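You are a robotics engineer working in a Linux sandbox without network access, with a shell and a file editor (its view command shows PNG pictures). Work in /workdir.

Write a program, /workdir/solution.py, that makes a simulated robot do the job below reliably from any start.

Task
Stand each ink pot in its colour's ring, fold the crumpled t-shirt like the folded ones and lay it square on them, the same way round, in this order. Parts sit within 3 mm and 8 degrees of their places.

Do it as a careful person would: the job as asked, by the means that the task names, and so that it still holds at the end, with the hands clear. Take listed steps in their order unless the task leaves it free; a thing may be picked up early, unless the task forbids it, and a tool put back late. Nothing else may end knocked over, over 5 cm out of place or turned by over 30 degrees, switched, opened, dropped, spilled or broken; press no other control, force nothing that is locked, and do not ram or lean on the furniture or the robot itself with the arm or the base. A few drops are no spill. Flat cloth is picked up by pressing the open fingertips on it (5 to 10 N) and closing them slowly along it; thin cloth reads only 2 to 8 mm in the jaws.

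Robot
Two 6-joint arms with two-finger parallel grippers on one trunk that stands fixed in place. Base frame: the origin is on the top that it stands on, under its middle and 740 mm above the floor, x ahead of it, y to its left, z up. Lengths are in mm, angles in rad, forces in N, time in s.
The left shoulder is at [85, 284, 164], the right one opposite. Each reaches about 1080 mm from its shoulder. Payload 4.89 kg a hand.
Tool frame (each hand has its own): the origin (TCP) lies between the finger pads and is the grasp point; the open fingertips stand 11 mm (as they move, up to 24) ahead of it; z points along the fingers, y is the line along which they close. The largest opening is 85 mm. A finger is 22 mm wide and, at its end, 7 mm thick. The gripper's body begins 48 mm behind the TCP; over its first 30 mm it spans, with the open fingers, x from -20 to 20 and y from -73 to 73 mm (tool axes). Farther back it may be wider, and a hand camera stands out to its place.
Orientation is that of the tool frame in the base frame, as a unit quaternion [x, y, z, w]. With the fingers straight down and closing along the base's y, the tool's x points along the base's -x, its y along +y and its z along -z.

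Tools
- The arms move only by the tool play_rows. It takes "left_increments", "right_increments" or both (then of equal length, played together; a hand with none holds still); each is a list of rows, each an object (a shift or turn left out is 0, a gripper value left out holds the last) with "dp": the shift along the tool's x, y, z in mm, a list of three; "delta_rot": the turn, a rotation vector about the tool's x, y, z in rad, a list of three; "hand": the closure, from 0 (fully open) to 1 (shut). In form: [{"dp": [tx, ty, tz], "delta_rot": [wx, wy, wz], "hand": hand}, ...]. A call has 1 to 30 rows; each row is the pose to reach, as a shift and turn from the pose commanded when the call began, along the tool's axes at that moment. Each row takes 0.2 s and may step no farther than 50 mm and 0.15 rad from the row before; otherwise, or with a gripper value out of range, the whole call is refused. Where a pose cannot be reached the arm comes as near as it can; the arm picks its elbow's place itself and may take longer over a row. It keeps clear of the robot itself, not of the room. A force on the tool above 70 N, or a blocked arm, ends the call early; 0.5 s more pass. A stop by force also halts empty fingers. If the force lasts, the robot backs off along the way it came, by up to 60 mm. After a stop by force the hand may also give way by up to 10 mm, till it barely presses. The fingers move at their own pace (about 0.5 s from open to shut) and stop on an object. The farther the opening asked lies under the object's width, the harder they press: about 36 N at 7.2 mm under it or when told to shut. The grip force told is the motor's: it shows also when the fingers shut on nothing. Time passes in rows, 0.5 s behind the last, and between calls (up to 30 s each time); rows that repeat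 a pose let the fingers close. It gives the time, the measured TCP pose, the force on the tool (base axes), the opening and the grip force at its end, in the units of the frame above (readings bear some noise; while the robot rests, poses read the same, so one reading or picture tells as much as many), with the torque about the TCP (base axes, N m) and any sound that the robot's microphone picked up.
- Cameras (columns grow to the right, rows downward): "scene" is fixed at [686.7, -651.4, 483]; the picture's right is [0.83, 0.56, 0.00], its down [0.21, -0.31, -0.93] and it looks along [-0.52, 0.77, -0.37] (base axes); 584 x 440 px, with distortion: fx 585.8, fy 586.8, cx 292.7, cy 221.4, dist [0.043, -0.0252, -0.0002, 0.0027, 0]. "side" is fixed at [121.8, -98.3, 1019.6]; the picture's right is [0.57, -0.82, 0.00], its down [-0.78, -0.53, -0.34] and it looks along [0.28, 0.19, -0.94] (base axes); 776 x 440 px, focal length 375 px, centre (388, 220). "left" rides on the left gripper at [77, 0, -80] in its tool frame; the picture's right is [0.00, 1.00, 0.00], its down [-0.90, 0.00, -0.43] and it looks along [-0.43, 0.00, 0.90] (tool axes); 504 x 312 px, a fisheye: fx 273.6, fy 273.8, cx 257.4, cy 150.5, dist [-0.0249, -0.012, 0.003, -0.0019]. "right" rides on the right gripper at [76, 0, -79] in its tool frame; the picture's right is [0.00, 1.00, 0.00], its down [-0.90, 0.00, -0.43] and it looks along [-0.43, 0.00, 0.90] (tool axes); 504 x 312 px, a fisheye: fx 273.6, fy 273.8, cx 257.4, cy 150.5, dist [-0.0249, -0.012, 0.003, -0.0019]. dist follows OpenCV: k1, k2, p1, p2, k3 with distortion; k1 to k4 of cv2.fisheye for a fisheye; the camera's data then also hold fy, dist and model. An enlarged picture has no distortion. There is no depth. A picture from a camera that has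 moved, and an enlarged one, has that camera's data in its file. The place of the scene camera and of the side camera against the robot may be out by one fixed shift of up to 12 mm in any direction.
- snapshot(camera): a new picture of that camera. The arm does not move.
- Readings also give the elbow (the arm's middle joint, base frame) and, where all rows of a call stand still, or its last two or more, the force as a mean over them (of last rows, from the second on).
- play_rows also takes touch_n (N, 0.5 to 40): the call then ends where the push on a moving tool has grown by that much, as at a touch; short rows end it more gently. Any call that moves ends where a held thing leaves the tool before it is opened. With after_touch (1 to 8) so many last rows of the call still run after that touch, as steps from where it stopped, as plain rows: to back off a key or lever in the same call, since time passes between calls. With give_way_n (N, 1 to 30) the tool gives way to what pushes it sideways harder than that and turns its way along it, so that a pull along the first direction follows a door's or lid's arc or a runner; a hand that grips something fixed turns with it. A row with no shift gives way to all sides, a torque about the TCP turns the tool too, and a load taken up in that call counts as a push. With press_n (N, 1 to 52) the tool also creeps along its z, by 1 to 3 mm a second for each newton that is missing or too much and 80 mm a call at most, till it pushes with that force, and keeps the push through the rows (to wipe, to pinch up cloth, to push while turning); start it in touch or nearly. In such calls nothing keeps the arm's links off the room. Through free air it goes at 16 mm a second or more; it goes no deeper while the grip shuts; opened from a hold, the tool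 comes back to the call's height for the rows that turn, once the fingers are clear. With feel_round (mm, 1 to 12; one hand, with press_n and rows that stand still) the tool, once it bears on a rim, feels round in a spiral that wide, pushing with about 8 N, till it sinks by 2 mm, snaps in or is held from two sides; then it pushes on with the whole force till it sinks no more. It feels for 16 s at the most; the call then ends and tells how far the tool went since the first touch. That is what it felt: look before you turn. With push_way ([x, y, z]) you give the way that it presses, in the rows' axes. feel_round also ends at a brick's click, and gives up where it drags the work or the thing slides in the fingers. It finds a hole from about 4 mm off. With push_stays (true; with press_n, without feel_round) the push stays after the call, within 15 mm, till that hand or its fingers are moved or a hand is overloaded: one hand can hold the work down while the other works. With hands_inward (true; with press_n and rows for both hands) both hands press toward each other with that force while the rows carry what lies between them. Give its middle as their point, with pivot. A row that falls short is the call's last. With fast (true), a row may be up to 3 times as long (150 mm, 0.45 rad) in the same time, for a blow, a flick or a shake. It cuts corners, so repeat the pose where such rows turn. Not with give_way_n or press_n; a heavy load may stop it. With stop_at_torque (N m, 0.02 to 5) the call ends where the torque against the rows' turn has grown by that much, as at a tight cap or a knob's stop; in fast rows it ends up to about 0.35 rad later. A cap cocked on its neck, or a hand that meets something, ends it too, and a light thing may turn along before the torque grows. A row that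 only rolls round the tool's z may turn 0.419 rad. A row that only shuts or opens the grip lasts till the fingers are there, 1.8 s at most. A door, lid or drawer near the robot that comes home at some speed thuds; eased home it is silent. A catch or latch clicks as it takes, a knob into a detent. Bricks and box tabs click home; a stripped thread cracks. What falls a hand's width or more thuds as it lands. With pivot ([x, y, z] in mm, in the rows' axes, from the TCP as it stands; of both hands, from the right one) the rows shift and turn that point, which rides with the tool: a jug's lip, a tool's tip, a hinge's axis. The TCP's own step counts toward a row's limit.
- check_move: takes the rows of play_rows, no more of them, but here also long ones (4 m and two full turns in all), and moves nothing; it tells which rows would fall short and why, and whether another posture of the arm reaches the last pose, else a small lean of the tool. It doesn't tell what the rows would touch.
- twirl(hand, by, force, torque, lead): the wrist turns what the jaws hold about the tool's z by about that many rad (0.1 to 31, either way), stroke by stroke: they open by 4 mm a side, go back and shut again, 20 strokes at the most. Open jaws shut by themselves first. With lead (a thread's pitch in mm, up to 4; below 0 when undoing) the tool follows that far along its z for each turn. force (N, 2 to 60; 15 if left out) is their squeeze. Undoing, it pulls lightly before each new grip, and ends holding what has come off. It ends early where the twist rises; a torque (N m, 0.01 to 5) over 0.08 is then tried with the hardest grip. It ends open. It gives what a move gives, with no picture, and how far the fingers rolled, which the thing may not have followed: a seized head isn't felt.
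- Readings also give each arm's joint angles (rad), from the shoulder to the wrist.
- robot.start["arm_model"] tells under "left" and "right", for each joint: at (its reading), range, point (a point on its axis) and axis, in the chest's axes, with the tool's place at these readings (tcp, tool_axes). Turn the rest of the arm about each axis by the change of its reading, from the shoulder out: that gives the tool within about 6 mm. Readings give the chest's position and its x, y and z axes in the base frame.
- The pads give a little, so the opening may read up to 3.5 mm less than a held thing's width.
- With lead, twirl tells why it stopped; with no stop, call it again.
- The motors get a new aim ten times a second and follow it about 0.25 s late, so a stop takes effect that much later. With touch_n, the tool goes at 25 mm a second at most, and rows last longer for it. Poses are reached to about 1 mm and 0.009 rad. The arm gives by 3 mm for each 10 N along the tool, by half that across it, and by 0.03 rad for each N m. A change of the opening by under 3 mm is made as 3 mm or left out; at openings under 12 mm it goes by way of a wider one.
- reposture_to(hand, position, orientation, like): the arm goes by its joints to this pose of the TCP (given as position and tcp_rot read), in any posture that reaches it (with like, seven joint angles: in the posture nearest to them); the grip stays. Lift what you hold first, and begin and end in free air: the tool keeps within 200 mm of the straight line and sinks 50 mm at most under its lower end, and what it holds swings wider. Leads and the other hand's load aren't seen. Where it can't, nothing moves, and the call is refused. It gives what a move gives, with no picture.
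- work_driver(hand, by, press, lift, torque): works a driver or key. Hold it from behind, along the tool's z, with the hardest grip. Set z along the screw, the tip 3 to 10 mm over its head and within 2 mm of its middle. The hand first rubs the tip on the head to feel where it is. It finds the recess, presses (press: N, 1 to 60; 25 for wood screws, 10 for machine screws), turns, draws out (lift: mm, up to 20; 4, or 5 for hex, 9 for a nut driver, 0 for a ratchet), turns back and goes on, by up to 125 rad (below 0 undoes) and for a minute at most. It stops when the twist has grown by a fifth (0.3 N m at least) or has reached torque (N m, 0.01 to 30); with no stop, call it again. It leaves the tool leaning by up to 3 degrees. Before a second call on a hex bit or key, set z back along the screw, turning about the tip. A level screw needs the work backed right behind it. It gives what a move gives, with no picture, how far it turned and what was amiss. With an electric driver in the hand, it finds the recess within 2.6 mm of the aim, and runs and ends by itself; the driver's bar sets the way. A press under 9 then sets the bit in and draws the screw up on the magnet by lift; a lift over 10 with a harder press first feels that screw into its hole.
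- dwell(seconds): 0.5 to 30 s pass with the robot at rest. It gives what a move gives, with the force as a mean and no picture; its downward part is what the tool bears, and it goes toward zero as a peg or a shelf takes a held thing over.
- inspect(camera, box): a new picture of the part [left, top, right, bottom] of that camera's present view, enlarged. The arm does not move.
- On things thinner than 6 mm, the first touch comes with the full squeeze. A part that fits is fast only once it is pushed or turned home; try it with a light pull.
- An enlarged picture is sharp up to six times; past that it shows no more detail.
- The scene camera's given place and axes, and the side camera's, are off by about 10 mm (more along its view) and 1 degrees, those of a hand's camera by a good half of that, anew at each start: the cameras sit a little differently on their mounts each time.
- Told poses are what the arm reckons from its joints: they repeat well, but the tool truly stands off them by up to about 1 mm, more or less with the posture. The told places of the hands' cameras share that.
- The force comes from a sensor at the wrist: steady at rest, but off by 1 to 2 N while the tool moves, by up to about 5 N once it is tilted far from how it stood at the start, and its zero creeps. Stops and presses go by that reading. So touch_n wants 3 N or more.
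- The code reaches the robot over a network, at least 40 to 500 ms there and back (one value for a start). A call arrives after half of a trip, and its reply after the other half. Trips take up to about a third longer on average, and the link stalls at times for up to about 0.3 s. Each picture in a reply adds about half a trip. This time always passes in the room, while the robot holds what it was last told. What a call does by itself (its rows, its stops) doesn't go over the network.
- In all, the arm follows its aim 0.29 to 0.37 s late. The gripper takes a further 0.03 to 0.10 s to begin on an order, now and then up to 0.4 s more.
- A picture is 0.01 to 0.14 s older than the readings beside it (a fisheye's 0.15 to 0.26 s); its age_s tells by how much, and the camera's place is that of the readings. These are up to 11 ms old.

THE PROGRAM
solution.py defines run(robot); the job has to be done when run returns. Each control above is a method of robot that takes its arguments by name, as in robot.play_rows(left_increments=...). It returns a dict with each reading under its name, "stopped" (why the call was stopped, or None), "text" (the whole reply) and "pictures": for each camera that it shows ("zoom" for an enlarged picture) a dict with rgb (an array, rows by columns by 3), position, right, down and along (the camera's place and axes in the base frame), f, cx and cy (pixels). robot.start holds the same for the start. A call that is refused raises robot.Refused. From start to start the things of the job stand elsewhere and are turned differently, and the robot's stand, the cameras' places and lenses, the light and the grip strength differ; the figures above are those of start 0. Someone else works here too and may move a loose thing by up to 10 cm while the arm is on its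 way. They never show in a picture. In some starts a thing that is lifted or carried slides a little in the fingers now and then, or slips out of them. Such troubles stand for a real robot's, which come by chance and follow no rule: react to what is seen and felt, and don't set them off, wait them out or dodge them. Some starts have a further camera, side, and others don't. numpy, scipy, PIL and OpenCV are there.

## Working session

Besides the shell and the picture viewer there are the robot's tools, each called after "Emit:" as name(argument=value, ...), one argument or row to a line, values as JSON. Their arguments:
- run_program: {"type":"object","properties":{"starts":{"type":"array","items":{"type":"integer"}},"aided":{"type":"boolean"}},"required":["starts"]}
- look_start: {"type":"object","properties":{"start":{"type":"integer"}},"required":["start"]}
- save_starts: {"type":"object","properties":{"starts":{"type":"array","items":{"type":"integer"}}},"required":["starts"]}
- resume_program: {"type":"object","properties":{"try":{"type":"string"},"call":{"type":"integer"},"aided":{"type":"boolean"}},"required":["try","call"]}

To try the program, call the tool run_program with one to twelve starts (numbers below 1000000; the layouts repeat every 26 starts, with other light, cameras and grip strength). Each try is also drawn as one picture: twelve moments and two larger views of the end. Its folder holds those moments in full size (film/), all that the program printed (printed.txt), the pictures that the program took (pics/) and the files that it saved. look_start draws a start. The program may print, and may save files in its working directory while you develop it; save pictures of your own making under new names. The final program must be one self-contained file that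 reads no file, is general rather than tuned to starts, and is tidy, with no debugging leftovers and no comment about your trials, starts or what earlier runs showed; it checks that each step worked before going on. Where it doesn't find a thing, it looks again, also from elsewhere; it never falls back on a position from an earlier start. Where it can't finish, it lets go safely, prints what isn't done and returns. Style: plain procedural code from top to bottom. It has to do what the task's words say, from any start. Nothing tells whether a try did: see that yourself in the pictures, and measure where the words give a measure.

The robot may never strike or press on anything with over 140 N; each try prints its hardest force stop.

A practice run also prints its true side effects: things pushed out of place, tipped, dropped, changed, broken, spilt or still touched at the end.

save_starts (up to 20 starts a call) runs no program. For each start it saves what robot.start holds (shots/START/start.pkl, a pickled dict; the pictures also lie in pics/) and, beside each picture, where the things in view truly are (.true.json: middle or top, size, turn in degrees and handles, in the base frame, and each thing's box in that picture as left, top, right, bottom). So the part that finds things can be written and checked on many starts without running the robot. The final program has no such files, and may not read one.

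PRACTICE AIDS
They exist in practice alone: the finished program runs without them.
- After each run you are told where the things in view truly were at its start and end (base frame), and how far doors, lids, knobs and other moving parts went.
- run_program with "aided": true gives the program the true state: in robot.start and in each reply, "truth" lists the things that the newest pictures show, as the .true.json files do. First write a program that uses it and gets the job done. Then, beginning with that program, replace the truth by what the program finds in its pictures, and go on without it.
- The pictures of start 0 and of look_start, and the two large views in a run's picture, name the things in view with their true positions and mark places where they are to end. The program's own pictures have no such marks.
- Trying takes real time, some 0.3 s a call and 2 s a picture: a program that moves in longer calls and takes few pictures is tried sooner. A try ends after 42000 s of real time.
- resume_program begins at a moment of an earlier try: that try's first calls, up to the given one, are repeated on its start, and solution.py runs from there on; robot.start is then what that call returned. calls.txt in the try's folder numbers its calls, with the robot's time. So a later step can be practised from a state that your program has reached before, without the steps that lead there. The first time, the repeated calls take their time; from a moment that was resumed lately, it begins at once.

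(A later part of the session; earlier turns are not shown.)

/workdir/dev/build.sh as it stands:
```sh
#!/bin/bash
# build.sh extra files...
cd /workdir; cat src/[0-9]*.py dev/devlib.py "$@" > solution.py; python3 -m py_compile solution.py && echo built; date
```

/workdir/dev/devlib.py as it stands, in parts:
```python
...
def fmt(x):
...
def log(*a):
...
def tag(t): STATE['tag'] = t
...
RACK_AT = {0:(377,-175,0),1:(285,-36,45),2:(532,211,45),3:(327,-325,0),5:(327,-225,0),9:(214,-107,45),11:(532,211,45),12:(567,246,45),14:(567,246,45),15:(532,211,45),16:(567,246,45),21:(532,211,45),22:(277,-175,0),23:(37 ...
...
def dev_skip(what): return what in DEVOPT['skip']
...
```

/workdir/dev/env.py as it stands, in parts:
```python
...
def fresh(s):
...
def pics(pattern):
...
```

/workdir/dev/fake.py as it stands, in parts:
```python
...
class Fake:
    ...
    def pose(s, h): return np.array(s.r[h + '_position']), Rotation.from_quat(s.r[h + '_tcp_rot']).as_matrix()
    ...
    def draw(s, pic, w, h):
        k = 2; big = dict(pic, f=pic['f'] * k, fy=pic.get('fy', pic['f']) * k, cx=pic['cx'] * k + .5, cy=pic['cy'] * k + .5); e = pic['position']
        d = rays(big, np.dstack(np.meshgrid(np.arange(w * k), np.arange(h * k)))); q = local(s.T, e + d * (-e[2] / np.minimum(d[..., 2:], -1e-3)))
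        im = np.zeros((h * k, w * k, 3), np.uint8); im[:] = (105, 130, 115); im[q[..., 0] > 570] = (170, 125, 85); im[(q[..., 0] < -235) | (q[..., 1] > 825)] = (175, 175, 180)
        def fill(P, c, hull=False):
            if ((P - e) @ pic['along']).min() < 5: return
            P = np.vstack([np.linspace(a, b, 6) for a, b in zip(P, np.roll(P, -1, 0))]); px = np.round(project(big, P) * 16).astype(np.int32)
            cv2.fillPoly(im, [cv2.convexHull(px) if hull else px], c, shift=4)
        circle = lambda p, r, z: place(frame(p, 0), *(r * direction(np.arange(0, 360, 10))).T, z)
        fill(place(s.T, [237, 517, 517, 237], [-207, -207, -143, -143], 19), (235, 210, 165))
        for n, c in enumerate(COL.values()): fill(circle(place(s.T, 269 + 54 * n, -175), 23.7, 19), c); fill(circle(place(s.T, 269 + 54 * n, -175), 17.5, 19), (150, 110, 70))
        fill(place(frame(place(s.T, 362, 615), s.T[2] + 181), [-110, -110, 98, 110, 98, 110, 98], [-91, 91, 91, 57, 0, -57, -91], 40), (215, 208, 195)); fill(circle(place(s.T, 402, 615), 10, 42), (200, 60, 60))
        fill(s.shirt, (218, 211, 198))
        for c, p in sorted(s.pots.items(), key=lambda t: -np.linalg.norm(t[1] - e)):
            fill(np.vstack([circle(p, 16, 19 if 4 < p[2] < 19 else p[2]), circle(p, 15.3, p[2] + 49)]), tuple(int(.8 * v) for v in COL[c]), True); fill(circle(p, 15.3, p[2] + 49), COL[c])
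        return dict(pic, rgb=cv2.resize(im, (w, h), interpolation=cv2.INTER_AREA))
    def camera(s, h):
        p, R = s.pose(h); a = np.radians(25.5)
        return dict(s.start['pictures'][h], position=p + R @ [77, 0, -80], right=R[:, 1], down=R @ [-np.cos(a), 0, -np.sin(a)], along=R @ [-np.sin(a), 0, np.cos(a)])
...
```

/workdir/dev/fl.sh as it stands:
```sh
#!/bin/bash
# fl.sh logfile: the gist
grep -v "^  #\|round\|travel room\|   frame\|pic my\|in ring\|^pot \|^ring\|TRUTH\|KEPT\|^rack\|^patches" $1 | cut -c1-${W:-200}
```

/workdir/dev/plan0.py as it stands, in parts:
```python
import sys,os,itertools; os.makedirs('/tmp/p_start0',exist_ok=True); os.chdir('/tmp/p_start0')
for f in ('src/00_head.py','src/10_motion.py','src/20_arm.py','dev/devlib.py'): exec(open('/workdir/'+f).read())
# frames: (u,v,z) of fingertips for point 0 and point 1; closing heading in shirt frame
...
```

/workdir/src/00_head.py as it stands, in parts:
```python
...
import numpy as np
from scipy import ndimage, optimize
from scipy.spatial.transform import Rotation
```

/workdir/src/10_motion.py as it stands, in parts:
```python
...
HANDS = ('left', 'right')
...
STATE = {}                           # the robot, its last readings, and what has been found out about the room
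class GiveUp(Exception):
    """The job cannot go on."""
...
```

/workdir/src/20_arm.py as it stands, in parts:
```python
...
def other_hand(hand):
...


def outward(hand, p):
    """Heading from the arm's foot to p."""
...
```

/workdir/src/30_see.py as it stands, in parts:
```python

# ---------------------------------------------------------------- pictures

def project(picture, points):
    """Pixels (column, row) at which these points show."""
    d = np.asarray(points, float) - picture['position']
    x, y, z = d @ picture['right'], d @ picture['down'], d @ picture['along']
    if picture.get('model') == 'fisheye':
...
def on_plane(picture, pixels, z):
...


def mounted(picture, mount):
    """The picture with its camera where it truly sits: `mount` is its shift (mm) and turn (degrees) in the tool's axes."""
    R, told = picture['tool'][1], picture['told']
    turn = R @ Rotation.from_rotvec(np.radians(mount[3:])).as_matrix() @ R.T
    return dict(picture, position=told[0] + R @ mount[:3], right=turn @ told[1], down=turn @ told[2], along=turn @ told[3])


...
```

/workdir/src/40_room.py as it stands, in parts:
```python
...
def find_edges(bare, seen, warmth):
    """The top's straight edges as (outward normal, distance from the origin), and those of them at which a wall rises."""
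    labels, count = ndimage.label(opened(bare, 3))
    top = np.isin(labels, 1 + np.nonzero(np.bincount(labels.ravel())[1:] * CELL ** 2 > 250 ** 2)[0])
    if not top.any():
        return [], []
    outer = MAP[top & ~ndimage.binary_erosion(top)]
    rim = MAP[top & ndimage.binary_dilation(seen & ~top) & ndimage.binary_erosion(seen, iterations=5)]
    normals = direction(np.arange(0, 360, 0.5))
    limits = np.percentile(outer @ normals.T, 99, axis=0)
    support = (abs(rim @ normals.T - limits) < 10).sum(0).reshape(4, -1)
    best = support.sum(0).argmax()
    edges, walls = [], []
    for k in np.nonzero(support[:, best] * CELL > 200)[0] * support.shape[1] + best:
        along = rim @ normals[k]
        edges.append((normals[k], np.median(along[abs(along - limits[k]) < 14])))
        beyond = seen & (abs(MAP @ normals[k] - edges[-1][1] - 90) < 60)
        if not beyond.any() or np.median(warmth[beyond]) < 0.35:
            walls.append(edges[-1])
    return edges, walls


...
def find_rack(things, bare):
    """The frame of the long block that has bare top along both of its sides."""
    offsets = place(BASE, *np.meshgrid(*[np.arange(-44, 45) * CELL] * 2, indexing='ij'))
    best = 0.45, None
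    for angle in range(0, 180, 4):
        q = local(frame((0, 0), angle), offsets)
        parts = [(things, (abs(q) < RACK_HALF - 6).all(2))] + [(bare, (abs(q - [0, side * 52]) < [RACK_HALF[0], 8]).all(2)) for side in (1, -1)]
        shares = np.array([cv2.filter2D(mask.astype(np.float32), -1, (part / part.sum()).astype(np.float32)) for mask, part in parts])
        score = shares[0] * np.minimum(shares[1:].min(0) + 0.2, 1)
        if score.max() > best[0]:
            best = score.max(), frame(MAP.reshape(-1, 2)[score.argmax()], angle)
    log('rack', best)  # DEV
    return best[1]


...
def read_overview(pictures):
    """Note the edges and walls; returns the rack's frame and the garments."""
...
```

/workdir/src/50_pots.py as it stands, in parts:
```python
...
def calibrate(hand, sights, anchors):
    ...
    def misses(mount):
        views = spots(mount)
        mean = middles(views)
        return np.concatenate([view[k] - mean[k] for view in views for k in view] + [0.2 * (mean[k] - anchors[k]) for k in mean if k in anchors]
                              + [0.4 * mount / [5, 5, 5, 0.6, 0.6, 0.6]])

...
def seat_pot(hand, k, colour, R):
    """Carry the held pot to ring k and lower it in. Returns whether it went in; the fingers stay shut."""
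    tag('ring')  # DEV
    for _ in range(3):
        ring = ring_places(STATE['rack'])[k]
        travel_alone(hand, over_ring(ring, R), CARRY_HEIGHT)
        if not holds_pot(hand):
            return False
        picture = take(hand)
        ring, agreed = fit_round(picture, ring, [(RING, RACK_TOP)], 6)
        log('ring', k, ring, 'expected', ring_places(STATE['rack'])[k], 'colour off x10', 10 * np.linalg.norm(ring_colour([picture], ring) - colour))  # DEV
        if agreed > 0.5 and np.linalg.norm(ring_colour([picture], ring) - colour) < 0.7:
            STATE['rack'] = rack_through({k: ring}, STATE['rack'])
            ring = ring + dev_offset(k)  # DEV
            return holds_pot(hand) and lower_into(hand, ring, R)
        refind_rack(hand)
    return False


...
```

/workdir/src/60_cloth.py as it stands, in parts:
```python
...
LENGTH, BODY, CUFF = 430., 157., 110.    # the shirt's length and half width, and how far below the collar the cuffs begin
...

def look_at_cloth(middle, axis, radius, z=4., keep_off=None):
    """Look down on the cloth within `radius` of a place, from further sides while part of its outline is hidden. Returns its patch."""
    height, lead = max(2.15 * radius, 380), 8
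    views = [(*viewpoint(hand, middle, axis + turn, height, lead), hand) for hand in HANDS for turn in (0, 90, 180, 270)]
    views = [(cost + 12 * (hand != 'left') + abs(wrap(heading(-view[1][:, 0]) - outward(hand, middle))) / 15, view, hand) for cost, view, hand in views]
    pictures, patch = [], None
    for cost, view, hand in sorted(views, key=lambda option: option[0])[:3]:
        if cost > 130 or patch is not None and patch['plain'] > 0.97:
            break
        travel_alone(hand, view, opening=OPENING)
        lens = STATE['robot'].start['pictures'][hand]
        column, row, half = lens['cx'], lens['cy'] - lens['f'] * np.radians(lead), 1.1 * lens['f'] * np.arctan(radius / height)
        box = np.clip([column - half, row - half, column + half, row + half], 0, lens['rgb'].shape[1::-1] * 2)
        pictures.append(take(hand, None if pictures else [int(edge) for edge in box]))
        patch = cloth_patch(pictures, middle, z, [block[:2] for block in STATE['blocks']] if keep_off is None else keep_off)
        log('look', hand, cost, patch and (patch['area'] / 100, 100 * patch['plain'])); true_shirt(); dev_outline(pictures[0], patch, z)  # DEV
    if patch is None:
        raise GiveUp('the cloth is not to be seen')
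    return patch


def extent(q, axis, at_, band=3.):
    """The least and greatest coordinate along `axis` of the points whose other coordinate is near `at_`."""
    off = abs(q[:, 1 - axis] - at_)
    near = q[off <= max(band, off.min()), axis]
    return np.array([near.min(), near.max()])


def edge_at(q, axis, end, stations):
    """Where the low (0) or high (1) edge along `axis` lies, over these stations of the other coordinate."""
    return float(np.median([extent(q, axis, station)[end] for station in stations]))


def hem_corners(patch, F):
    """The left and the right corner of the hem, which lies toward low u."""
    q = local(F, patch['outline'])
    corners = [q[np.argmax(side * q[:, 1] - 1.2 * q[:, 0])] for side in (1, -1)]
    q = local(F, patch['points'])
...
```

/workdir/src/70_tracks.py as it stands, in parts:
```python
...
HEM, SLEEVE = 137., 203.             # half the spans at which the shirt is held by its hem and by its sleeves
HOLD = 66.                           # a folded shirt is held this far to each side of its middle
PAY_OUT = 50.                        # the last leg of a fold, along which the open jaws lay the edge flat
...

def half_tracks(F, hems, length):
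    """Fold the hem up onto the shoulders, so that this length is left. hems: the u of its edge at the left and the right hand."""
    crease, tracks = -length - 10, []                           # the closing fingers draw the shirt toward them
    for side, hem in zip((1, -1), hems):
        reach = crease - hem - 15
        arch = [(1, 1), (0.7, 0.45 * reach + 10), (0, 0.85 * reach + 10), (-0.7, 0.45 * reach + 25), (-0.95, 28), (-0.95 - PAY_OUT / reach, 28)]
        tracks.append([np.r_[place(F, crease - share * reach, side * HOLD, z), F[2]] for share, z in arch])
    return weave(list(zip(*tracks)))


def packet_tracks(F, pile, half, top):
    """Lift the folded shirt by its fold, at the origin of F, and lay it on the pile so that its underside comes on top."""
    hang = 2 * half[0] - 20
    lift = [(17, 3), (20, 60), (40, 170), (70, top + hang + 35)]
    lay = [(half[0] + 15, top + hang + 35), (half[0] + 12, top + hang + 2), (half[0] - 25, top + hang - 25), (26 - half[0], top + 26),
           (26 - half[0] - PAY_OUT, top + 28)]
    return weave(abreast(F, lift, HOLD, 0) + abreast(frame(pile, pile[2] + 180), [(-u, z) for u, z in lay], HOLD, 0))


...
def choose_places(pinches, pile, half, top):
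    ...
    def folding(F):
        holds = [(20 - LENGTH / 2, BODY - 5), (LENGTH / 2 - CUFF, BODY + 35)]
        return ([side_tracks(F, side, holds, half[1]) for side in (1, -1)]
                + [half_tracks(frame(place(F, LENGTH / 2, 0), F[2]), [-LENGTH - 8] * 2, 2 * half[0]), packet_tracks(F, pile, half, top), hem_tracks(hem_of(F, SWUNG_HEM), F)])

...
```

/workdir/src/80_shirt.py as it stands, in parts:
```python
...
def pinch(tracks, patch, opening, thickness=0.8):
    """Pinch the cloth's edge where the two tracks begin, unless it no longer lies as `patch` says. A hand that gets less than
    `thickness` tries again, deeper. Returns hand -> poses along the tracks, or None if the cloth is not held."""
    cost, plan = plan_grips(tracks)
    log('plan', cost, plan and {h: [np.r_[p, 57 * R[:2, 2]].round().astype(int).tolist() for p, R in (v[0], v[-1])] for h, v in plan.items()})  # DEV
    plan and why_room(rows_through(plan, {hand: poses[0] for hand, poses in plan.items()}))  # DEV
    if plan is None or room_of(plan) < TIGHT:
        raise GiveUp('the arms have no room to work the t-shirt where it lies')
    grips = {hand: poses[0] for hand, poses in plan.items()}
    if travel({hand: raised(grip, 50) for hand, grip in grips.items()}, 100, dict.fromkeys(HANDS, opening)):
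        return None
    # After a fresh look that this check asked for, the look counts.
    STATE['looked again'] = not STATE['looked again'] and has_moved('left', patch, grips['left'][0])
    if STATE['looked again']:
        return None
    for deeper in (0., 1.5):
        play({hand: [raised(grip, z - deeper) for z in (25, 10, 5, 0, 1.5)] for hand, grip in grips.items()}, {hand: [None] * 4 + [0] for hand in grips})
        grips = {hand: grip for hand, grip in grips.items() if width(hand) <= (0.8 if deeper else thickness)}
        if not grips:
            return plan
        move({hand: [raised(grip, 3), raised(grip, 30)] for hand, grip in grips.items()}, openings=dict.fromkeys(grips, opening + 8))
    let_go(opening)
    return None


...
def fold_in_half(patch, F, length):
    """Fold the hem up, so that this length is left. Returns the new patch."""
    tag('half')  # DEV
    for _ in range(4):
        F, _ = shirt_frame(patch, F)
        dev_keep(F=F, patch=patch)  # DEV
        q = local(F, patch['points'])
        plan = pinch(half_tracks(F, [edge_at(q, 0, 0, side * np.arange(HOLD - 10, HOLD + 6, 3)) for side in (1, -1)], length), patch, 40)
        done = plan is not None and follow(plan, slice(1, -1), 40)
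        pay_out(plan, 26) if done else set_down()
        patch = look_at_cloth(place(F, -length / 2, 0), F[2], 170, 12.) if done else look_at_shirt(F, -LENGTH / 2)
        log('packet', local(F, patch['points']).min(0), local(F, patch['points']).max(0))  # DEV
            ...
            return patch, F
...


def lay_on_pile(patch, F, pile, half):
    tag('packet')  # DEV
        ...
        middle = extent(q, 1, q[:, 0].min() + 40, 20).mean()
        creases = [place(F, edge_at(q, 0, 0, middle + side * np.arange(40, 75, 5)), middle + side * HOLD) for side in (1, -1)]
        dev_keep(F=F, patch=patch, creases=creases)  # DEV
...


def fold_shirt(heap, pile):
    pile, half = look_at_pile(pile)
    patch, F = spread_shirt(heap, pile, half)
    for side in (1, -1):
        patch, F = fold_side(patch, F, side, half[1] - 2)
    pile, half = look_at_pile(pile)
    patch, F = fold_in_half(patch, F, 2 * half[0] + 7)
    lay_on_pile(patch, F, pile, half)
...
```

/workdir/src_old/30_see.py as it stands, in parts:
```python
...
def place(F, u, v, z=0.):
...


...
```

```bash
cd /workdir; export OMP_NUM_THREADS=1; python3 - <<'E'
p='src/40_room.py'; s=open(p).read()
s=s.replace("        if not beyond.any() or np.median(warmth[beyond]) < 0.35:\n","        if not beyond.any() or np.median(warmth[beyond]) < np.median(warmth[top]) + 0.24:        # the floor is wood, the walls are grey\n")
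open(p,'w').write(s)

p='src/60_cloth.py'; s=open(p).read()
s=s.replace("def look_at_cloth(middle, axis, radius, z=4., keep_off=None):","def look_at_cloth(middle, axis, radius, z=4., keep_off=None, hands=HANDS):")
s=s.replace("height, lead), hand) for hand in HANDS for turn","height, lead), hand) for hand in hands for turn")
s=s.replace("""        raise GiveUp('the cloth is not to be seen')
    return patch

""","""        raise GiveUp('the cloth is not to be seen')
    return dict(patch, picture=pictures[0])


def match_camera(hand, heap):
    \"\"\"Find how a camera that never saw the rack sits on its mount: it has to see the heap's outline where the other one does.\"\"\"
    tag('match')  # DEV
    anchor, patch = [look_at_cloth(heap, outward(h, heap), 210, 8., hands=[h]) for h in (other_hand(hand), hand)]
    nearest = spatial.cKDTree(anchor['outline']).query
    pixels = project(patch['picture'], np.c_[patch['outline'], np.full(len(patch['outline']), 8.)][::5])

    def misses(mount):
        return np.r_[0.15 * nearest(on_plane(mounted(patch['picture'], mount), pixels, 8.)[:, :2])[0], 0.4 * mount / MOUNT_PLAY]

    fit = optimize.least_squares(misses, np.zeros(6), loss='soft_l1', f_scale=0.4, diff_step=0.05, x_scale=MOUNT_PLAY)
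    log('match', fit.x[:3], 10 * fit.x[3:], 'median miss x10', 10 * np.median(fit.fun[:-6]) / 0.15)  # DEV
    if (abs(fit.x) < 3 * MOUNT_PLAY).all():
        STATE['mount'][hand] = fit.x

""")
open(p,'w').write(s)

p='src/00_head.py'; s=open(p).read()
s=s.replace("from scipy import ndimage, optimize","from scipy import ndimage, optimize, spatial")
open(p,'w').write(s)
p='src/50_pots.py'; s=open(p).read()
s=s.replace("[0.4 * mount / [5, 5, 5, 0.6, 0.6, 0.6]]","[0.4 * mount / MOUNT_PLAY]")
open(p,'w').write(s)
p='src/30_see.py'; s=open(p).read()
s=s.replace("""# ---------------------------------------------------------------- pictures

""","""# ---------------------------------------------------------------- pictures

MOUNT_PLAY = np.array([5, 5, 5, 0.6, 0.6, 0.6])       # how far a hand's camera may sit off its told place (mm) and axes (degrees)


""")
open(p,'w').write(s)

p='src/70_tracks.py'; s=open(p).read()
s=s.replace("HOLD = 66.                           # a folded shirt is held this far to each side of its middle","HOLD = 74.                           # a folded shirt is held this far to each side of its middle, just inside its folds")
s=s.replace('''def half_tracks(F, hems, length):
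    """Fold the hem up onto the shoulders, so that this length is left. hems: the u of its edge at the left and the right hand."""
    crease, tracks = -length - 10, []                           # the closing fingers draw the shirt toward them
    for side, hem in zip((1, -1), hems):
        reach = crease - hem - 15
        arch = [(1, 1), (0.7''','''def half_tracks(F, holds, length):
    """Fold the hem up onto the shoulders, so that this length is left. holds: (u, v) of the hem's edge at the left and the right hand."""
    crease, tracks = -length - 10, []                           # the closing fingers draw the shirt toward them
    for hem, v in holds:
        reach = crease - hem - 16
        arch = [(1, -1.5), (0.7''')
s=s.replace("place(F, crease - share * reach, side * HOLD, z), F[2]]","place(F, crease - share * reach, v, z), F[2]]")
s=s.replace("[-LENGTH - 8] * 2, 2 * half[0])","[(-LENGTH - 8, HOLD), (-LENGTH - 8, -HOLD)], 2 * half[0])")
s=s.replace('''    lay = [(half[0] + 15, top + hang + 35), (half[0] + 12, top + hang + 2), (half[0] - 25, top + hang - 25), (26 - half[0], top + 26),
           (26 - half[0] - PAY_OUT, top + 28)]''','''    lay = [(half[0] + 18, top + hang + 35), (half[0] + 16, top + hang + 2), (half[0] - 20, top + hang - 25), (37 - half[0], top + 26),
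           (37 - half[0] - PAY_OUT, top + 32)]''')
open(p,'w').write(s)

p='src/80_shirt.py'; s=open(p).read()
s=s.replace('''        plan = pinch(half_tracks(F, [edge_at(q, 0, 0, side * np.arange(HOLD - 10, HOLD + 6, 3)) for side in (1, -1)], length), patch, 40)
''','''        vs = extent(q, 1, q[:, 0].min() + 35, 8)[::-1] - [16, -16]
        plan = pinch(half_tracks(F, [(edge_at(q, 0, 0, v + np.arange(-9, 10, 3)), v) for v in vs], length), patch, 42)
''')
s=s.replace("middle + side * np.arange(40, 75, 5)","middle + side * np.arange(HOLD - 25, HOLD + 6, 5)")
s=s.replace("2 * half[0] + 7)","2 * half[0] + 4)")
s=s.replace('''def fold_shirt(heap, pile):
''','''def fold_shirt(heap, pile):
    for hand in HANDS:
        if not STATE['mount'][hand].any():
            match_camera(hand, heap)
''')
s=s.replace("""    if STATE['looked again']:
        return None
""","""    if STATE['looked again']:
        return None
    if dev_skip('cloth'): raise GiveUp('DEV STOP')  # DEV
""")
open(p,'w').write(s)

p='dev/fake.py'; s=open(p).read()
s=s.replace("""        k = 2; big =""","""        told = pic
        if os.environ.get('MOUNT') and s.hand == 'left': pic = s.M['mounted'](dict(pic, tool=s.pose('left'), told=[np.array(pic[k]) for k in ('position', 'right', 'down', 'along')]), np.array(eval(os.environ['MOUNT']), float))
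        k = 2; big =""").replace("return dict(pic, rgb=cv2.resize","return dict(told, rgb=cv2.resize").replace("        p, R = s.pose(h); a = np.radians(25.5)","        s.hand = h; p, R = s.pose(h); a = np.radians(25.5)")
open(p,'w').write(s)
E
grep -h "^rack " runs/0*/log.txt | awk '{print $2}' | sort | uniq -c; echo "DEVOPT['skip'] = {'pots'}" > /tmp/x.py; dev/build.sh /tmp/x.py; MOUNT="[5,-4,6,.7,-.6,.5]" timeout 400 python3 dev/fake.py 9; dev/fl.sh /tmp/fake_start9/log.txt | grep -E "match|^pile|^plan|^end|mount"
```

```text
      2 [0.8,
     67 [0.9,
     25 [1.0,
built
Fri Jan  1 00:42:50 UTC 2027
   LOW 9 call 59 7 side
Done: the ink pots stand in their rings, and the t-shirt lies folded on the pile.
9 time 190.2 stage 6 cpu 78
mount right [-0.0, 0.0, 0.0] [0.1, 0.0, 0.0] rms x10 0.1 [5, 4, 4]
mount left [3.3, -5.4, 0.7] [3.3, 1.8, 2.1] rms x10 0.4 [4]
pile [761.3, 461.1, 136.1] [224.1, 190.6] scoops [9.3, 0.5] votes x10 27.2
plan 0.0 {'left': [[534, 227, 24, 0, 0], [712, 248, 36, 0, 0]], 'right': [[450, 18, 24, 0, 0], [451, -63, 36, 0, 0]]}
plan 15.5 {'left': [[479, 363, 24, 0, 0], [541, 462, 40, -9, -3]], 'right': [[303, 151, 24, 0, 0], [289, 363, 40, -23, 7]]}
plan 0.0 {'left': [[532, 464, 24, 0, 0], [474, 443, 38, 0, 0]], 'right': [[678, 196, 24, 0, 0], [539, 145, 38, 0, 0]]}
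plan 0.0 {'left': [[532, 464, 24, 0, 0], [474, 443, 38, 0, 0]], 'right': [[678, 196, 24, 0, 0], [539, 145, 38, 0, 0]]}
plan 58.4 {'left': [[277, 354, 25, -14, 38], [335, 380, 40, -10, 28]], 'right': [[334, 66, 26, -3, 9], [475, 117, 40, -3, 9]]}
pile [761.1, 460.1, 136.2] [224.3, 186.3] scoops [8.4, 0.2] votes x10 26.2
plan 71.5 {'left': [[484, 451, 25, -28, -10], [615, 76, 54, -18, -7]], 'right': [[332, 396, 24, -9, -3], [467, 15, 51, -5, 14]]}
plan 65.3 {'left': [[551, 244, 29, -9, -3], [903, 427, 98, 0, 0]], 'right': [[404, 191, 29, 9, 3], [788, 308, 99, 28, 29]]}
end [-109.8, -92.7] [113.7, 94.2] [112.2, 93.1]
```

```bash
cd /workdir; export OMP_NUM_THREADS=1; python3 - <<'E'
p='src/50_pots.py'; s=open(p).read()
s=s.replace("    STATE['rack'] = rack\n    colours =","    STATE.update(rack=rack, calibrated=hands)\n    colours =")
open(p,'w').write(s)
p='src/80_shirt.py'; s=open(p).read()
s=s.replace('''    for hand in HANDS:
        if not STATE['mount'][hand].any():
            match_camera(hand, heap)
''','''    if len(STATE['calibrated']) == 1:
        match_camera(other_hand(STATE['calibrated'][0]), heap)
''')
open(p,'w').write(s)
p='src/60_cloth.py'; s=open(p).read()
s=s.replace("a camera that never saw the rack sits","a camera that saw too little of the rack sits")
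open(p,'w').write(s)
E
cat > /tmp/t_rack.py <<'E'
exec(open('/workdir/dev/env.py').read())
def log(*a):
    if a[0]=='rack': print('  ',round(a[1][0],2),fmt(a[1][1]),end=' ')
for d in sorted(glob.glob('/workdir/runs/0[23][0-9]_start*')):
    P=pics(os.path.basename(d)+'/my/*_survey.pkl')
    if not P: continue
    s=int(d.split('start')[-1]); T=fresh(s); print(os.path.basename(d),RACK_AT.get(s%26,RACK_AT[0]),end='')
    for n in sorted({2,len(P)}): read_overview([p[0] for p in P[:n]])
    print()
E
python3 /tmp/t_rack.py; dev/build.sh /tmp/x.py; MOUNT="[5,-4,6,.7,-.6,.5]" timeout 400 python3 dev/fake.py 9; dev/fl.sh /tmp/fake_start9/log.txt | grep -E "match|^pile|^end|mount"
```

```text
029_start0 (377, -175, 0)   0.74 [384.0, -172.0, 0.0] 
029_start1 (285, -36, 45)   0.99 [280.0, -20.0, 132.0]    1.0 [276.0, -12.0, 136.0] 
029_start2 (532, 211, 45)   0.72 [532.0, 208.0, 132.0]    0.83 [536.0, 208.0, 136.0] 
029_start22 (277, -175, 0)   0.9 [276.0, -172.0, 0.0] 
029_start3 (327, -325, 0)   0.89 [316.0, -324.0, 0.0] 
029_start4 (377, -175, 0)   0.72 [376.0, -172.0, 0.0] 
029_start8 (377, -175, 0)   0.96 [380.0, -180.0, 0.0] 
029_start9 (214, -107, 45)   1.0 [204.0, -96.0, 132.0]    1.0 [204.0, -96.0, 132.0] 
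030_start0 (377, -175, 0)   0.9 [384.0, -176.0, 0.0]    0.9 [384.0, -176.0, 0.0] 
030_start17 (377, -175, 0)   0.96 [372.0, -168.0, 4.0]    0.96 [372.0, -168.0, 4.0] 
030_start23 (377, -275, 0)   1.0 [376.0, -280.0, 0.0]    1.0 [376.0, -280.0, 0.0] 
030_start6 (377, -175, 0)   0.94 [368.0, -172.0, 0.0]    0.94 [368.0, -172.0, 0.0] 
032_start29 (327, -325, 0)   0.9 [332.0, -324.0, 176.0] 
032_start31 (327, -225, 0)   0.91 [324.0, -228.0, 176.0] 
032_start34 (377, -175, 0)   0.76 [376.0, -172.0, 0.0]    0.76 [376.0, -172.0, 0.0] 
032_start35 (214, -107, 45)   0.99 [208.0, -120.0, 132.0]    0.99 [208.0, -120.0, 132.0] 
035_start48 (277, -175, 0)   0.99 [264.0, -176.0, 0.0] 
035_start57 (327, -225, 0)   0.94 [312.0, -232.0, 0.0] 
035_start58 (377, -175, 0)   0.95 [368.0, -172.0, 0.0]    0.95 [368.0, -172.0, 0.0] 
035_start61 (214, -107, 45)   0.91 [208.0, -96.0, 136.0]    0.91 [208.0, -96.0, 136.0] 
built
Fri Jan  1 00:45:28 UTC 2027
Done: the ink pots stand in their rings, and the t-shirt lies folded on the pile.
9 time 198.4 stage 6 cpu 77
mount right [-0.0, 0.0, 0.0] [0.1, 0.0, 0.0] rms x10 0.1 [5, 4, 4]
mount left [3.3, -5.4, 0.7] [3.3, 1.8, 2.1] rms x10 0.4 [4]
match [-0.2, -6.6, 4.2] [3.8, 0.8, 3.7] median miss x10 6.8
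pile [761.8, 460.6, 136.1] [221.3, 183.1] scoops [8.8, -0.0] votes x10 27.0
pile [762.5, 463.4, 136.1] [221.9, 183.9] scoops [9.3, 0.1] votes x10 27.5
end [-112.3, -91.0] [108.3, 93.2] [110.9, 91.9]
```

```bash
cd /workdir; sed -i 's/best = 0.45, None/best = 0.55, None/' src/40_room.py; echo "DEVOPT['skip'] = {'cloth'}" > dev/b36.py; dev/build.sh dev/b36.py
```

```text
built
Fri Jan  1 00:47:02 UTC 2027
```

Emit:
run_program(
  starts=[78,55,56,83,59,60,87,62,65,74,50,54],
  aided=true,
)

```text
start 78: the program ran to its end; ended at 206 s after 88 calls; force stops 0; side effects: none; picture: runs/036_start78/film.png
truly, at the start (base frame, mm): red ink pot middle [502.0, -12.0, 25.0], turned -88.0 degrees; orange ink pot middle [257.0, -74.0, 25.0], turned 173.0 degrees; green ink pot middle [318.0, -2.0, 25.0], turned 147.0 degrees; teal ink pot middle [393.0, 12.0, 25.0], turned -10.0 degrees; black ink pot middle [357.0, -82.0, 25.0], turned 174.0 degrees; crumpled cream t-shirt middle [307.0, 216.0, 21.0], its own corners (two of the hem, then the upper outer ends) [[347.0, 204.0, 2.0], [361.0, 223.0, 2.0], [309.0, 313.0, 1.0], [400.0, 116.0, 2.0]], the middle of its top edge [301.0, 168.0, 1.0], 29% lying open; ink pot rack middle [377.0, -175.0, 10.0], turned 90.0 degrees
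truly, at the end (base frame, mm): red ink pot middle [484.0, -174.0, 30.0], turned -94.0 degrees; orange ink pot middle [430.0, -174.0, 30.0], turned 154.0 degrees; green ink pot middle [377.0, -175.0, 30.0], turned 127.0 degrees; teal ink pot middle [322.0, -174.0, 30.0], turned -20.0 degrees; black ink pot middle [268.0, -175.0, 30.0], turned -166.0 degrees; crumpled cream t-shirt middle [307.0, 216.0, 21.0], its own corners (two of the hem, then the upper outer ends) [[347.0, 204.0, 2.0], [361.0, 223.0, 2.0], [309.0, 313.0, 1.0], [400.0, 116.0, 2.0]], the middle of its top edge [301.0, 168.0, 1.0], 29% lying open; ink pot rack middle [377.0, -175.0, 10.0], turned 90.0 degrees; folded cream t-shirt middle [362.0, 615.0, 31.0], turned 91.0 degrees; folded cream t-shirt middle [352.0, 611.0, 10.0], turned 89.0 degrees
Stopped: DEV STOP. Not done: fold the t-shirt and lay it on the pile.

start 55: the program ran to its end; ended at 270 s after 163 calls; force stops 0; side effects: none; picture: runs/036_start55/film.png
truly, at the start (base frame, mm): red ink pot middle [134.0, -288.0, 25.0], turned 131.0 degrees; orange ink pot middle [215.0, -76.0, 25.0], turned -28.0 degrees; green ink pot middle [212.0, -233.0, 25.0], turned 115.0 degrees; teal ink pot middle [407.0, -151.0, 25.0], turned -24.0 degrees; black ink pot middle [262.0, -157.0, 25.0], turned 43.0 degrees; crumpled cream t-shirt middle [311.0, 59.0, 21.0], its own corners (two of the hem, then the upper outer ends) [[350.0, 45.0, 3.0], [366.0, 63.0, 2.0], [316.0, 155.0, 1.0], [401.0, -44.0, 2.0]], the middle of its top edge [303.0, 10.0, 1.0], 29% lying open; ink pot rack middle [327.0, -325.0, 10.0], turned 90.0 degrees
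truly, at the end (base frame, mm): red ink pot middle [152.0, -198.0, 16.0], turned -16.0 degrees; orange ink pot middle [382.0, -325.0, 30.0], turned -77.0 degrees; green ink pot middle [327.0, -324.0, 30.0], turned 63.0 degrees; teal ink pot middle [274.0, -325.0, 30.0], turned -24.0 degrees; black ink pot middle [220.0, -325.0, 30.0], turned 43.0 degrees; crumpled cream t-shirt middle [311.0, 59.0, 21.0], its own corners (two of the hem, then the upper outer ends) [[350.0, 45.0, 3.0], [366.0, 63.0, 2.0], [316.0, 155.0, 1.0], [401.0, -44.0, 2.0]], the middle of its top edge [303.0, 10.0, 1.0], 29% lying open; ink pot rack middle [327.0, -325.0, 10.0], turned 90.0 degrees
Stopped: 1 of the ink pots could not be stood in their rings. Not done: stand the ink pots in their rings; fold the t-shirt and lay it on the pile.

start 56: the program ran to its end; ended at 221 s after 86 calls; force stops 0; side effects: none; picture: runs/036_start56/film.png
truly, at the start (base frame, mm): red ink pot middle [277.0, 27.0, 25.0], turned -24.0 degrees; orange ink pot middle [411.0, -36.0, 25.0], turned -102.0 degrees; green ink pot middle [517.0, 131.0, 25.0], turned -178.0 degrees; teal ink pot middle [155.0, 35.0, 25.0], turned -175.0 degrees; black ink pot middle [533.0, -105.0, 25.0], turned 37.0 degrees; crumpled cream t-shirt middle [376.0, 238.0, 21.0], its own corners (two of the hem, then the upper outer ends) [[418.0, 236.0, 2.0], [427.0, 259.0, 2.0], [352.0, 331.0, 1.0], [493.0, 167.0, 2.0]], the middle of its top edge [383.0, 190.0, 1.0], 29% lying open; ink pot rack middle [377.0, -175.0, 10.0], turned 90.0 degrees; folded cream t-shirt middle [362.0, 615.0, 31.0], turned 91.0 degrees; folded cream t-shirt middle [352.0, 611.0, 10.0], turned 89.0 degrees
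truly, at the end (base frame, mm): red ink pot middle [485.0, -174.0, 30.0], turned -54.0 degrees; orange ink pot middle [432.0, -174.0, 30.0], turned -113.0 degrees; green ink pot middle [377.0, -175.0, 30.0], turned -170.0 degrees; teal ink pot middle [324.0, -175.0, 30.0], turned 145.0 degrees; black ink pot middle [270.0, -174.0, 30.0], turned 48.0 degrees; crumpled cream t-shirt middle [376.0, 238.0, 21.0], its own corners (two of the hem, then the upper outer ends) [[418.0, 236.0, 2.0], [427.0, 259.0, 2.0], [352.0, 331.0, 1.0], [493.0, 167.0, 2.0]], the middle of its top edge [383.0, 190.0, 1.0], 29% lying open; folded cream t-shirt middle [362.0, 615.0, 31.0], turned 91.0 degrees; folded cream t-shirt middle [352.0, 611.0, 10.0], turned 89.0 degrees; ink pot rack middle [377.0, -175.0, 10.0], turned 90.0 degrees
Stopped: DEV STOP. Not done: fold the t-shirt and lay it on the pile.

start 83: the program ran to its end; ended at 211 s after 99 calls; force stops 0; side effects: none; picture: runs/036_start83/film.png
truly, at the start (base frame, mm): red ink pot middle [252.0, -57.0, 25.0], turned 11.0 degrees; orange ink pot middle [484.0, -25.0, 25.0], turned -135.0 degrees; green ink pot middle [374.0, -8.0, 25.0], turned 110.0 degrees; teal ink pot middle [410.0, -102.0, 25.0], turned 11.0 degrees; black ink pot middle [133.0, -18.0, 25.0], turned -158.0 degrees; crumpled cream t-shirt middle [310.0, 234.0, 21.0], its own corners (two of the hem, then the upper outer ends) [[350.0, 222.0, 3.0], [364.0, 241.0, 2.0], [311.0, 330.0, 1.0], [405.0, 136.0, 2.0]], the middle of its top edge [305.0, 186.0, 1.0], 28% lying open; ink pot rack middle [327.0, -225.0, 10.0], turned 90.0 degrees
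truly, at the end (base frame, mm): red ink pot middle [435.0, -225.0, 30.0], turned -6.0 degrees; orange ink pot middle [380.0, -226.0, 30.0], turned -144.0 degrees; green ink pot middle [326.0, -226.0, 30.0], turned 85.0 degrees; teal ink pot middle [273.0, -225.0, 30.0], turned 1.0 degrees; black ink pot middle [218.0, -225.0, 30.0], turned 162.0 degrees; crumpled cream t-shirt middle [310.0, 234.0, 21.0], its own corners (two of the hem, then the upper outer ends) [[350.0, 222.0, 3.0], [364.0, 241.0, 2.0], [311.0, 330.0, 1.0], [405.0, 136.0, 2.0]], the middle of its top edge [305.0, 186.0, 1.0], 28% lying open; folded cream t-shirt middle [312.0, 565.0, 31.0], turned 91.0 degrees; folded cream t-shirt middle [302.0, 561.0, 10.0], turned 89.0 degrees; ink pot rack middle [327.0, -225.0, 10.0], turned 90.0 degrees
Stopped: DEV STOP. Not done: fold the t-shirt and lay it on the pile.

start 59: the program ran to its end; ended at 335 s after 178 calls; force stops 0; side effects: ink green on the floor; picture: runs/036_start59/film.png
truly, at the start (base frame, mm): red ink pot middle [236.0, 15.0, 25.0], turned -72.0 degrees; orange ink pot middle [377.0, -78.0, 25.0], turned -154.0 degrees; green ink pot middle [533.0, -23.0, 25.0], turned -6.0 degrees; teal ink pot middle [305.0, -16.0, 25.0], turned -16.0 degrees; black ink pot middle [149.0, -69.0, 25.0], turned 75.0 degrees; crumpled cream t-shirt middle [348.0, 258.0, 21.0], its own corners (two of the hem, then the upper outer ends) [[383.0, 234.0, 2.0], [403.0, 249.0, 2.0], [376.0, 350.0, 1.0], [411.0, 136.0, 2.0]], the middle of its top edge [329.0, 212.0, 1.0], 29% lying open; ink pot rack middle [377.0, -175.0, 10.0], turned 90.0 degrees
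truly, at the end (base frame, mm): red ink pot middle [484.0, -176.0, 30.0], turned -102.0 degrees; orange ink pot middle [431.0, -176.0, 30.0], turned -165.0 degrees; green ink pot middle [717.0, -5.0, -715.0], turned -37.0 degrees; teal ink pot middle [323.0, -177.0, 30.0], turned -36.0 degrees; black ink pot middle [269.0, -177.0, 30.0], turned 46.0 degrees; crumpled cream t-shirt middle [348.0, 258.0, 21.0], its own corners (two of the hem, then the upper outer ends) [[383.0, 234.0, 2.0], [403.0, 249.0, 2.0], [376.0, 350.0, 1.0], [411.0, 136.0, 2.0]], the middle of its top edge [329.0, 212.0, 1.0], 29% lying open; folded cream t-shirt middle [362.0, 615.0, 31.0], turned 91.0 degrees; folded cream t-shirt middle [352.0, 611.0, 10.0], turned 89.0 degrees; ink pot rack middle [377.0, -176.0, 10.0], turned 90.0 degrees
Stopped: 1 of the ink pots could not be stood in their rings. Not done: stand the ink pots in their rings; fold the t-shirt and lay it on the pile.

start 60: the program ran to its end; ended at 213 s after 77 calls; force stops 0; side effects: none; picture: runs/036_start60/film.png
truly, at the start (base frame, mm): red ink pot middle [405.0, -16.0, 25.0], turned -23.0 degrees; orange ink pot middle [158.0, -113.0, 25.0], turned -178.0 degrees; green ink pot middle [417.0, -95.0, 25.0], turned 125.0 degrees; teal ink pot middle [509.0, -17.0, 25.0], turned 164.0 degrees; black ink pot middle [304.0, -36.0, 25.0], turned -127.0 degrees; crumpled cream t-shirt middle [341.0, 282.0, 21.0], its own corners (two of the hem, then the upper outer ends) [[382.0, 277.0, 2.0], [393.0, 299.0, 2.0], [324.0, 377.0, 1.0], [452.0, 202.0, 1.0]], the middle of its top edge [344.0, 233.0, 1.0], 28% lying open; ink pot rack middle [377.0, -175.0, 10.0], turned 90.0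 degrees
truly, at the end (base frame, mm): red ink pot middle [484.0, -175.0, 30.0], turned -73.0 degrees; orange ink pot middle [432.0, -175.0, 30.0], turned 101.0 degrees; green ink pot middle [377.0, -175.0, 30.0], turned 125.0 degrees; teal ink pot middle [324.0, -174.0, 30.0], turned 164.0 degrees; black ink pot middle [268.0, -175.0, 30.0], turned -107.0 degrees; crumpled cream t-shirt middle [341.0, 282.0, 21.0], its own corners (two of the hem, then the upper outer ends) [[382.0, 277.0, 2.0], [393.0, 299.0, 2.0], [324.0, 377.0, 1.0], [452.0, 202.0, 1.0]], the middle of its top edge [344.0, 233.0, 1.0], 28% lying open; folded cream t-shirt middle [362.0, 615.0, 31.0], turned 91.0 degrees; folded cream t-shirt middle [352.0, 611.0, 10.0], turned 89.0 degrees; ink pot rack middle [377.0, -175.0, 10.0], turned 90.0 degrees
Stopped: DEV STOP. Not done: fold the t-shirt and lay it on the pile.

start 87: the program ran to its end; ended at 385 s after 234 calls; force stops 0; side effects: none; picture: runs/036_start87/film.png
truly, at the start (base frame, mm): red ink pot middle [373.0, 37.0, 25.0], turned 105.0 degrees; orange ink pot middle [162.0, 128.0, 25.0], turned -120.0 degrees; green ink pot middle [309.0, -90.0, 25.0], turned -115.0 degrees; teal ink pot middle [435.0, -20.0, 25.0], turned -130.0 degrees; black ink pot middle [291.0, -23.0, 25.0], turned -70.0 degrees; crumpled cream t-shirt middle [471.0, 140.0, 21.0], its own corners (two of the hem, then the upper outer ends) [[492.0, 104.0, 2.0], [515.0, 108.0, 2.0], [537.0, 210.0, 1.0], [474.0, 4.0, 1.0]], the middle of its top edge [434.0, 108.0, 1.0], 28% lying open; folded cream t-shirt middle [761.0, 462.0, 31.0], turned 46.0 degrees; folded cream t-shirt middle [751.0, 466.0, 10.0], turned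 44.0 degrees
truly, at the end (base frame, mm): red ink pot middle [290.0, -183.0, 30.0], turned 19.0 degrees; orange ink pot middle [162.0, 128.0, 25.0], turned -120.0 degrees; green ink pot middle [214.0, -106.0, 30.0], turned -76.0 degrees; teal ink pot middle [175.0, -68.0, 30.0], turned -55.0 degrees; black ink pot middle [138.0, -30.0, 30.0], turned -36.0 degrees; crumpled cream t-shirt middle [471.0, 140.0, 21.0], its own corners (two of the hem, then the upper outer ends) [[492.0, 104.0, 2.0], [515.0, 108.0, 2.0], [537.0, 210.0, 1.0], [473.0, 4.0, 2.0]], the middle of its top edge [434.0, 108.0, 1.0], 28% lying open; ink pot rack middle [214.0, -107.0, 10.0], turned 45.0 degrees; folded cream t-shirt middle [761.0, 462.0, 31.0], turned 46.0 degrees; folded cream t-shirt middle [751.0, 466.0, 10.0], turned 44.0 degrees
Stopped: 2 of the ink pots could not be stood in their rings. Not done: stand the ink pots in their rings; fold the t-shirt and lay it on the pile.

start 62: the program ran to its end; ended at 203 s after 82 calls; force stops 0; side effects: none; picture: runs/036_start62/film.png
truly, at the start (base frame, mm): red ink pot middle [452.0, -99.0, 25.0], turned 85.0 degrees; orange ink pot middle [168.0, 41.0, 25.0], turned 127.0 degrees; green ink pot middle [475.0, -8.0, 25.0], turned -24.0 degrees; teal ink pot middle [187.0, -106.0, 25.0], turned -178.0 degrees; black ink pot middle [280.0, 87.0, 25.0], turned -77.0 degrees; crumpled cream t-shirt middle [283.0, 226.0, 21.0], its own corners (two of the hem, then the upper outer ends) [[321.0, 209.0, 2.0], [338.0, 226.0, 2.0], [296.0, 322.0, 1.0], [365.0, 116.0, 2.0]], the middle of its top edge [272.0, 179.0, 1.0], 28% lying open; ink pot rack middle [377.0, -175.0, 10.0], turned 90.0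 degrees
truly, at the end (base frame, mm): red ink pot middle [485.0, -175.0, 30.0], turned 34.0 degrees; orange ink pot middle [432.0, -175.0, 30.0], turned 86.0 degrees; green ink pot middle [376.0, -175.0, 30.0], turned -40.0 degrees; teal ink pot middle [323.0, -175.0, 30.0], turned 152.0 degrees; black ink pot middle [269.0, -176.0, 30.0], turned 32.0 degrees; crumpled cream t-shirt middle [283.0, 226.0, 21.0], its own corners (two of the hem, then the upper outer ends) [[321.0, 209.0, 2.0], [338.0, 226.0, 2.0], [296.0, 322.0, 1.0], [365.0, 116.0, 2.0]], the middle of its top edge [272.0, 179.0, 1.0], 28% lying open; folded cream t-shirt middle [362.0, 615.0, 31.0], turned 91.0 degrees; ink pot rack middle [377.0, -175.0, 10.0], turned 90.0 degrees; folded cream t-shirt middle [352.0, 611.0, 10.0], turned 89.0 degrees
Stopped: DEV STOP. Not done: fold the t-shirt and lay it on the pile.

start 65: the program ran to its end; ended at 321 s after 205 calls; force stops 0; side effects: none; picture: runs/036_start65/film.png
truly, at the start (base frame, mm): red ink pot middle [143.0, -169.0, 25.0], turned -156.0 degrees; orange ink pot middle [531.0, 29.0, 25.0], turned 55.0 degrees; green ink pot middle [239.0, -42.0, 25.0], turned 99.0 degrees; teal ink pot middle [396.0, -72.0, 25.0], turned -2.0 degrees; black ink pot middle [284.0, 21.0, 25.0], turned -180.0 degrees; crumpled cream t-shirt middle [403.0, 206.0, 21.0], its own corners (two of the hem, then the upper outer ends) [[442.0, 191.0, 2.0], [458.0, 209.0, 2.0], [410.0, 302.0, 1.0], [491.0, 101.0, 2.0]], the middle of its top edge [394.0, 158.0, 1.0], 28% lying open; ink pot rack middle [377.0, -175.0, 10.0], turned 90.0 degrees
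truly, at the end (base frame, mm): red ink pot middle [484.0, -175.0, 30.0], turned 174.0 degrees; orange ink pot middle [531.0, 29.0, 25.0], turned 55.0 degrees; green ink pot middle [377.0, -174.0, 30.0], turned 69.0 degrees; teal ink pot middle [324.0, -174.0, 30.0], turned -12.0 degrees; black ink pot middle [270.0, -174.0, 30.0], turned -159.0 degrees; crumpled cream t-shirt middle [403.0, 206.0, 21.0], its own corners (two of the hem, then the upper outer ends) [[442.0, 191.0, 2.0], [458.0, 209.0, 2.0], [410.0, 302.0, 1.0], [491.0, 101.0, 2.0]], the middle of its top edge [394.0, 158.0, 1.0], 28% lying open; folded cream t-shirt middle [362.0, 615.0, 31.0], turned 91.0 degrees; folded cream t-shirt middle [352.0, 611.0, 10.0], turned 89.0 degrees; ink pot rack middle [377.0, -175.0, 10.0], turned 90.0 degrees
Stopped: 1 of the ink pots could not be stood in their rings. Not done: stand the ink pots in their rings; fold the t-shirt and lay it on the pile.

start 74: the program ran to its end; ended at 173 s after 75 calls; force stops 0; side effects: none; picture: runs/036_start74/film.png
truly, at the start (base frame, mm): red ink pot middle [289.0, 50.0, 25.0], turned 164.0 degrees; orange ink pot middle [211.0, 23.0, 25.0], turned 107.0 degrees; green ink pot middle [389.0, 7.0, 25.0], turned 22.0 degrees; teal ink pot middle [271.0, -13.0, 25.0], turned 104.0 degrees; black ink pot middle [110.0, -52.0, 25.0], turned -119.0 degrees; crumpled cream t-shirt middle [276.0, 185.0, 21.0], its own corners (two of the hem, then the upper outer ends) [[315.0, 170.0, 2.0], [331.0, 189.0, 2.0], [282.0, 281.0, 1.0], [365.0, 81.0, 2.0]], the middle of its top edge [268.0, 137.0, 1.0], 28% lying open; ink pot rack middle [277.0, -175.0, 10.0], turned 90.0 degrees
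truly, at the end (base frame, mm): red ink pot middle [386.0, -175.0, 30.0], turned -156.0 degrees; orange ink pot middle [331.0, -174.0, 30.0], turned 47.0 degrees; green ink pot middle [276.0, -175.0, 30.0], turned 32.0 degrees; teal ink pot middle [223.0, -175.0, 30.0], turned 84.0 degrees; black ink pot middle [168.0, -174.0, 30.0], turned -139.0 degrees; crumpled cream t-shirt middle [276.0, 185.0, 21.0], its own corners (two of the hem, then the upper outer ends) [[315.0, 170.0, 2.0], [331.0, 189.0, 2.0], [282.0, 281.0, 1.0], [365.0, 81.0, 2.0]], the middle of its top edge [268.0, 137.0, 1.0], 28% lying open; ink pot rack middle [277.0, -175.0, 10.0], turned 90.0 degrees; folded cream t-shirt middle [262.0, 615.0, 31.0], turned 91.0 degrees; folded cream t-shirt middle [252.0, 611.0, 10.0], turned 89.0 degrees
Stopped: DEV STOP. Not done: fold the t-shirt and lay it on the pile.

start 50: the program ran to its end; ended at 169 s after 77 calls; force stops 0; side effects: none; picture: runs/036_start50/film.png
truly, at the start (base frame, mm): red ink pot middle [378.0, -42.0, 25.0], turned -122.0 degrees; orange ink pot middle [95.0, -91.0, 25.0], turned 86.0 degrees; green ink pot middle [467.0, -44.0, 25.0], turned 85.0 degrees; teal ink pot middle [190.0, 4.0, 25.0], turned -124.0 degrees; black ink pot middle [255.0, -18.0, 25.0], turned -103.0 degrees; crumpled cream t-shirt middle [345.0, 209.0, 21.0], its own corners (two of the hem, then the upper outer ends) [[376.0, 182.0, 2.0], [397.0, 194.0, 2.0], [384.0, 297.0, 1.0], [392.0, 81.0, 2.0]], the middle of its top edge [320.0, 167.0, 1.0], 28% lying open; ink pot rack middle [327.0, -225.0, 10.0], turned 90.0 degrees
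truly, at the end (base frame, mm): red ink pot middle [434.0, -225.0, 30.0], turned -132.0 degrees; orange ink pot middle [380.0, -225.0, 30.0], turned 35.0 degrees; green ink pot middle [326.0, -225.0, 30.0], turned 75.0 degrees; teal ink pot middle [272.0, -225.0, 30.0], turned -168.0 degrees; black ink pot middle [218.0, -223.0, 30.0], turned -103.0 degrees; crumpled cream t-shirt middle [345.0, 209.0, 21.0], its own corners (two of the hem, then the upper outer ends) [[376.0, 182.0, 2.0], [397.0, 194.0, 2.0], [384.0, 297.0, 1.0], [392.0, 81.0, 2.0]], the middle of its top edge [320.0, 167.0, 1.0], 28% lying open; folded cream t-shirt middle [312.0, 565.0, 31.0], turned 91.0 degrees; folded cream t-shirt middle [302.0, 561.0, 10.0], turned 89.0 degrees; ink pot rack middle [326.0, -225.0, 10.0], turned 90.0 degrees
Stopped: DEV STOP. Not done: fold the t-shirt and lay it on the pile.

start 54: the program ran to its end; ended at 69 s after 29 calls; force stops 0; side effects: none; picture: runs/036_start54/film.png
truly, at the start (base frame, mm): red ink pot middle [513.0, 487.0, 25.0], turned -143.0 degrees; orange ink pot middle [636.0, 421.0, 25.0], turned -142.0 degrees; green ink pot middle [739.0, 296.0, 25.0], turned -90.0 degrees; teal ink pot middle [631.0, 298.0, 25.0], turned 145.0 degrees; black ink pot middle [663.0, 354.0, 25.0], turned -59.0 degrees; crumpled cream t-shirt middle [760.0, 542.0, 21.0], its own corners (two of the hem, then the upper outer ends) [[762.0, 501.0, 2.0], [786.0, 494.0, 2.0], [850.0, 576.0, 1.0], [701.0, 419.0, 2.0]], the middle of its top edge [712.0, 530.0, 1.0], 28% lying open; ink pot rack middle [532.0, 211.0, 10.0], turned 45.0 degrees
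truly, at the end (base frame, mm): red ink pot middle [513.0, 487.0, 25.0], turned -143.0 degrees; orange ink pot middle [636.0, 421.0, 25.0], turned -142.0 degrees; green ink pot middle [739.0, 296.0, 25.0], turned -90.0 degrees; teal ink pot middle [631.0, 298.0, 25.0], turned 145.0 degrees; black ink pot middle [663.0, 354.0, 25.0], turned -59.0 degrees; crumpled cream t-shirt middle [760.0, 542.0, 21.0], its own corners (two of the hem, then the upper outer ends) [[762.0, 501.0, 2.0], [786.0, 494.0, 2.0], [850.0, 576.0, 1.0], [701.0, 419.0, 2.0]], the middle of its top edge [712.0, 530.0, 1.0], 28% lying open; ink pot rack middle [532.0, 211.0, 10.0], turned 45.0 degrees
Stopped: the rings of the rack were not found. Not done: stand the ink pots in their rings; fold the t-shirt and lay it on the pile.
```

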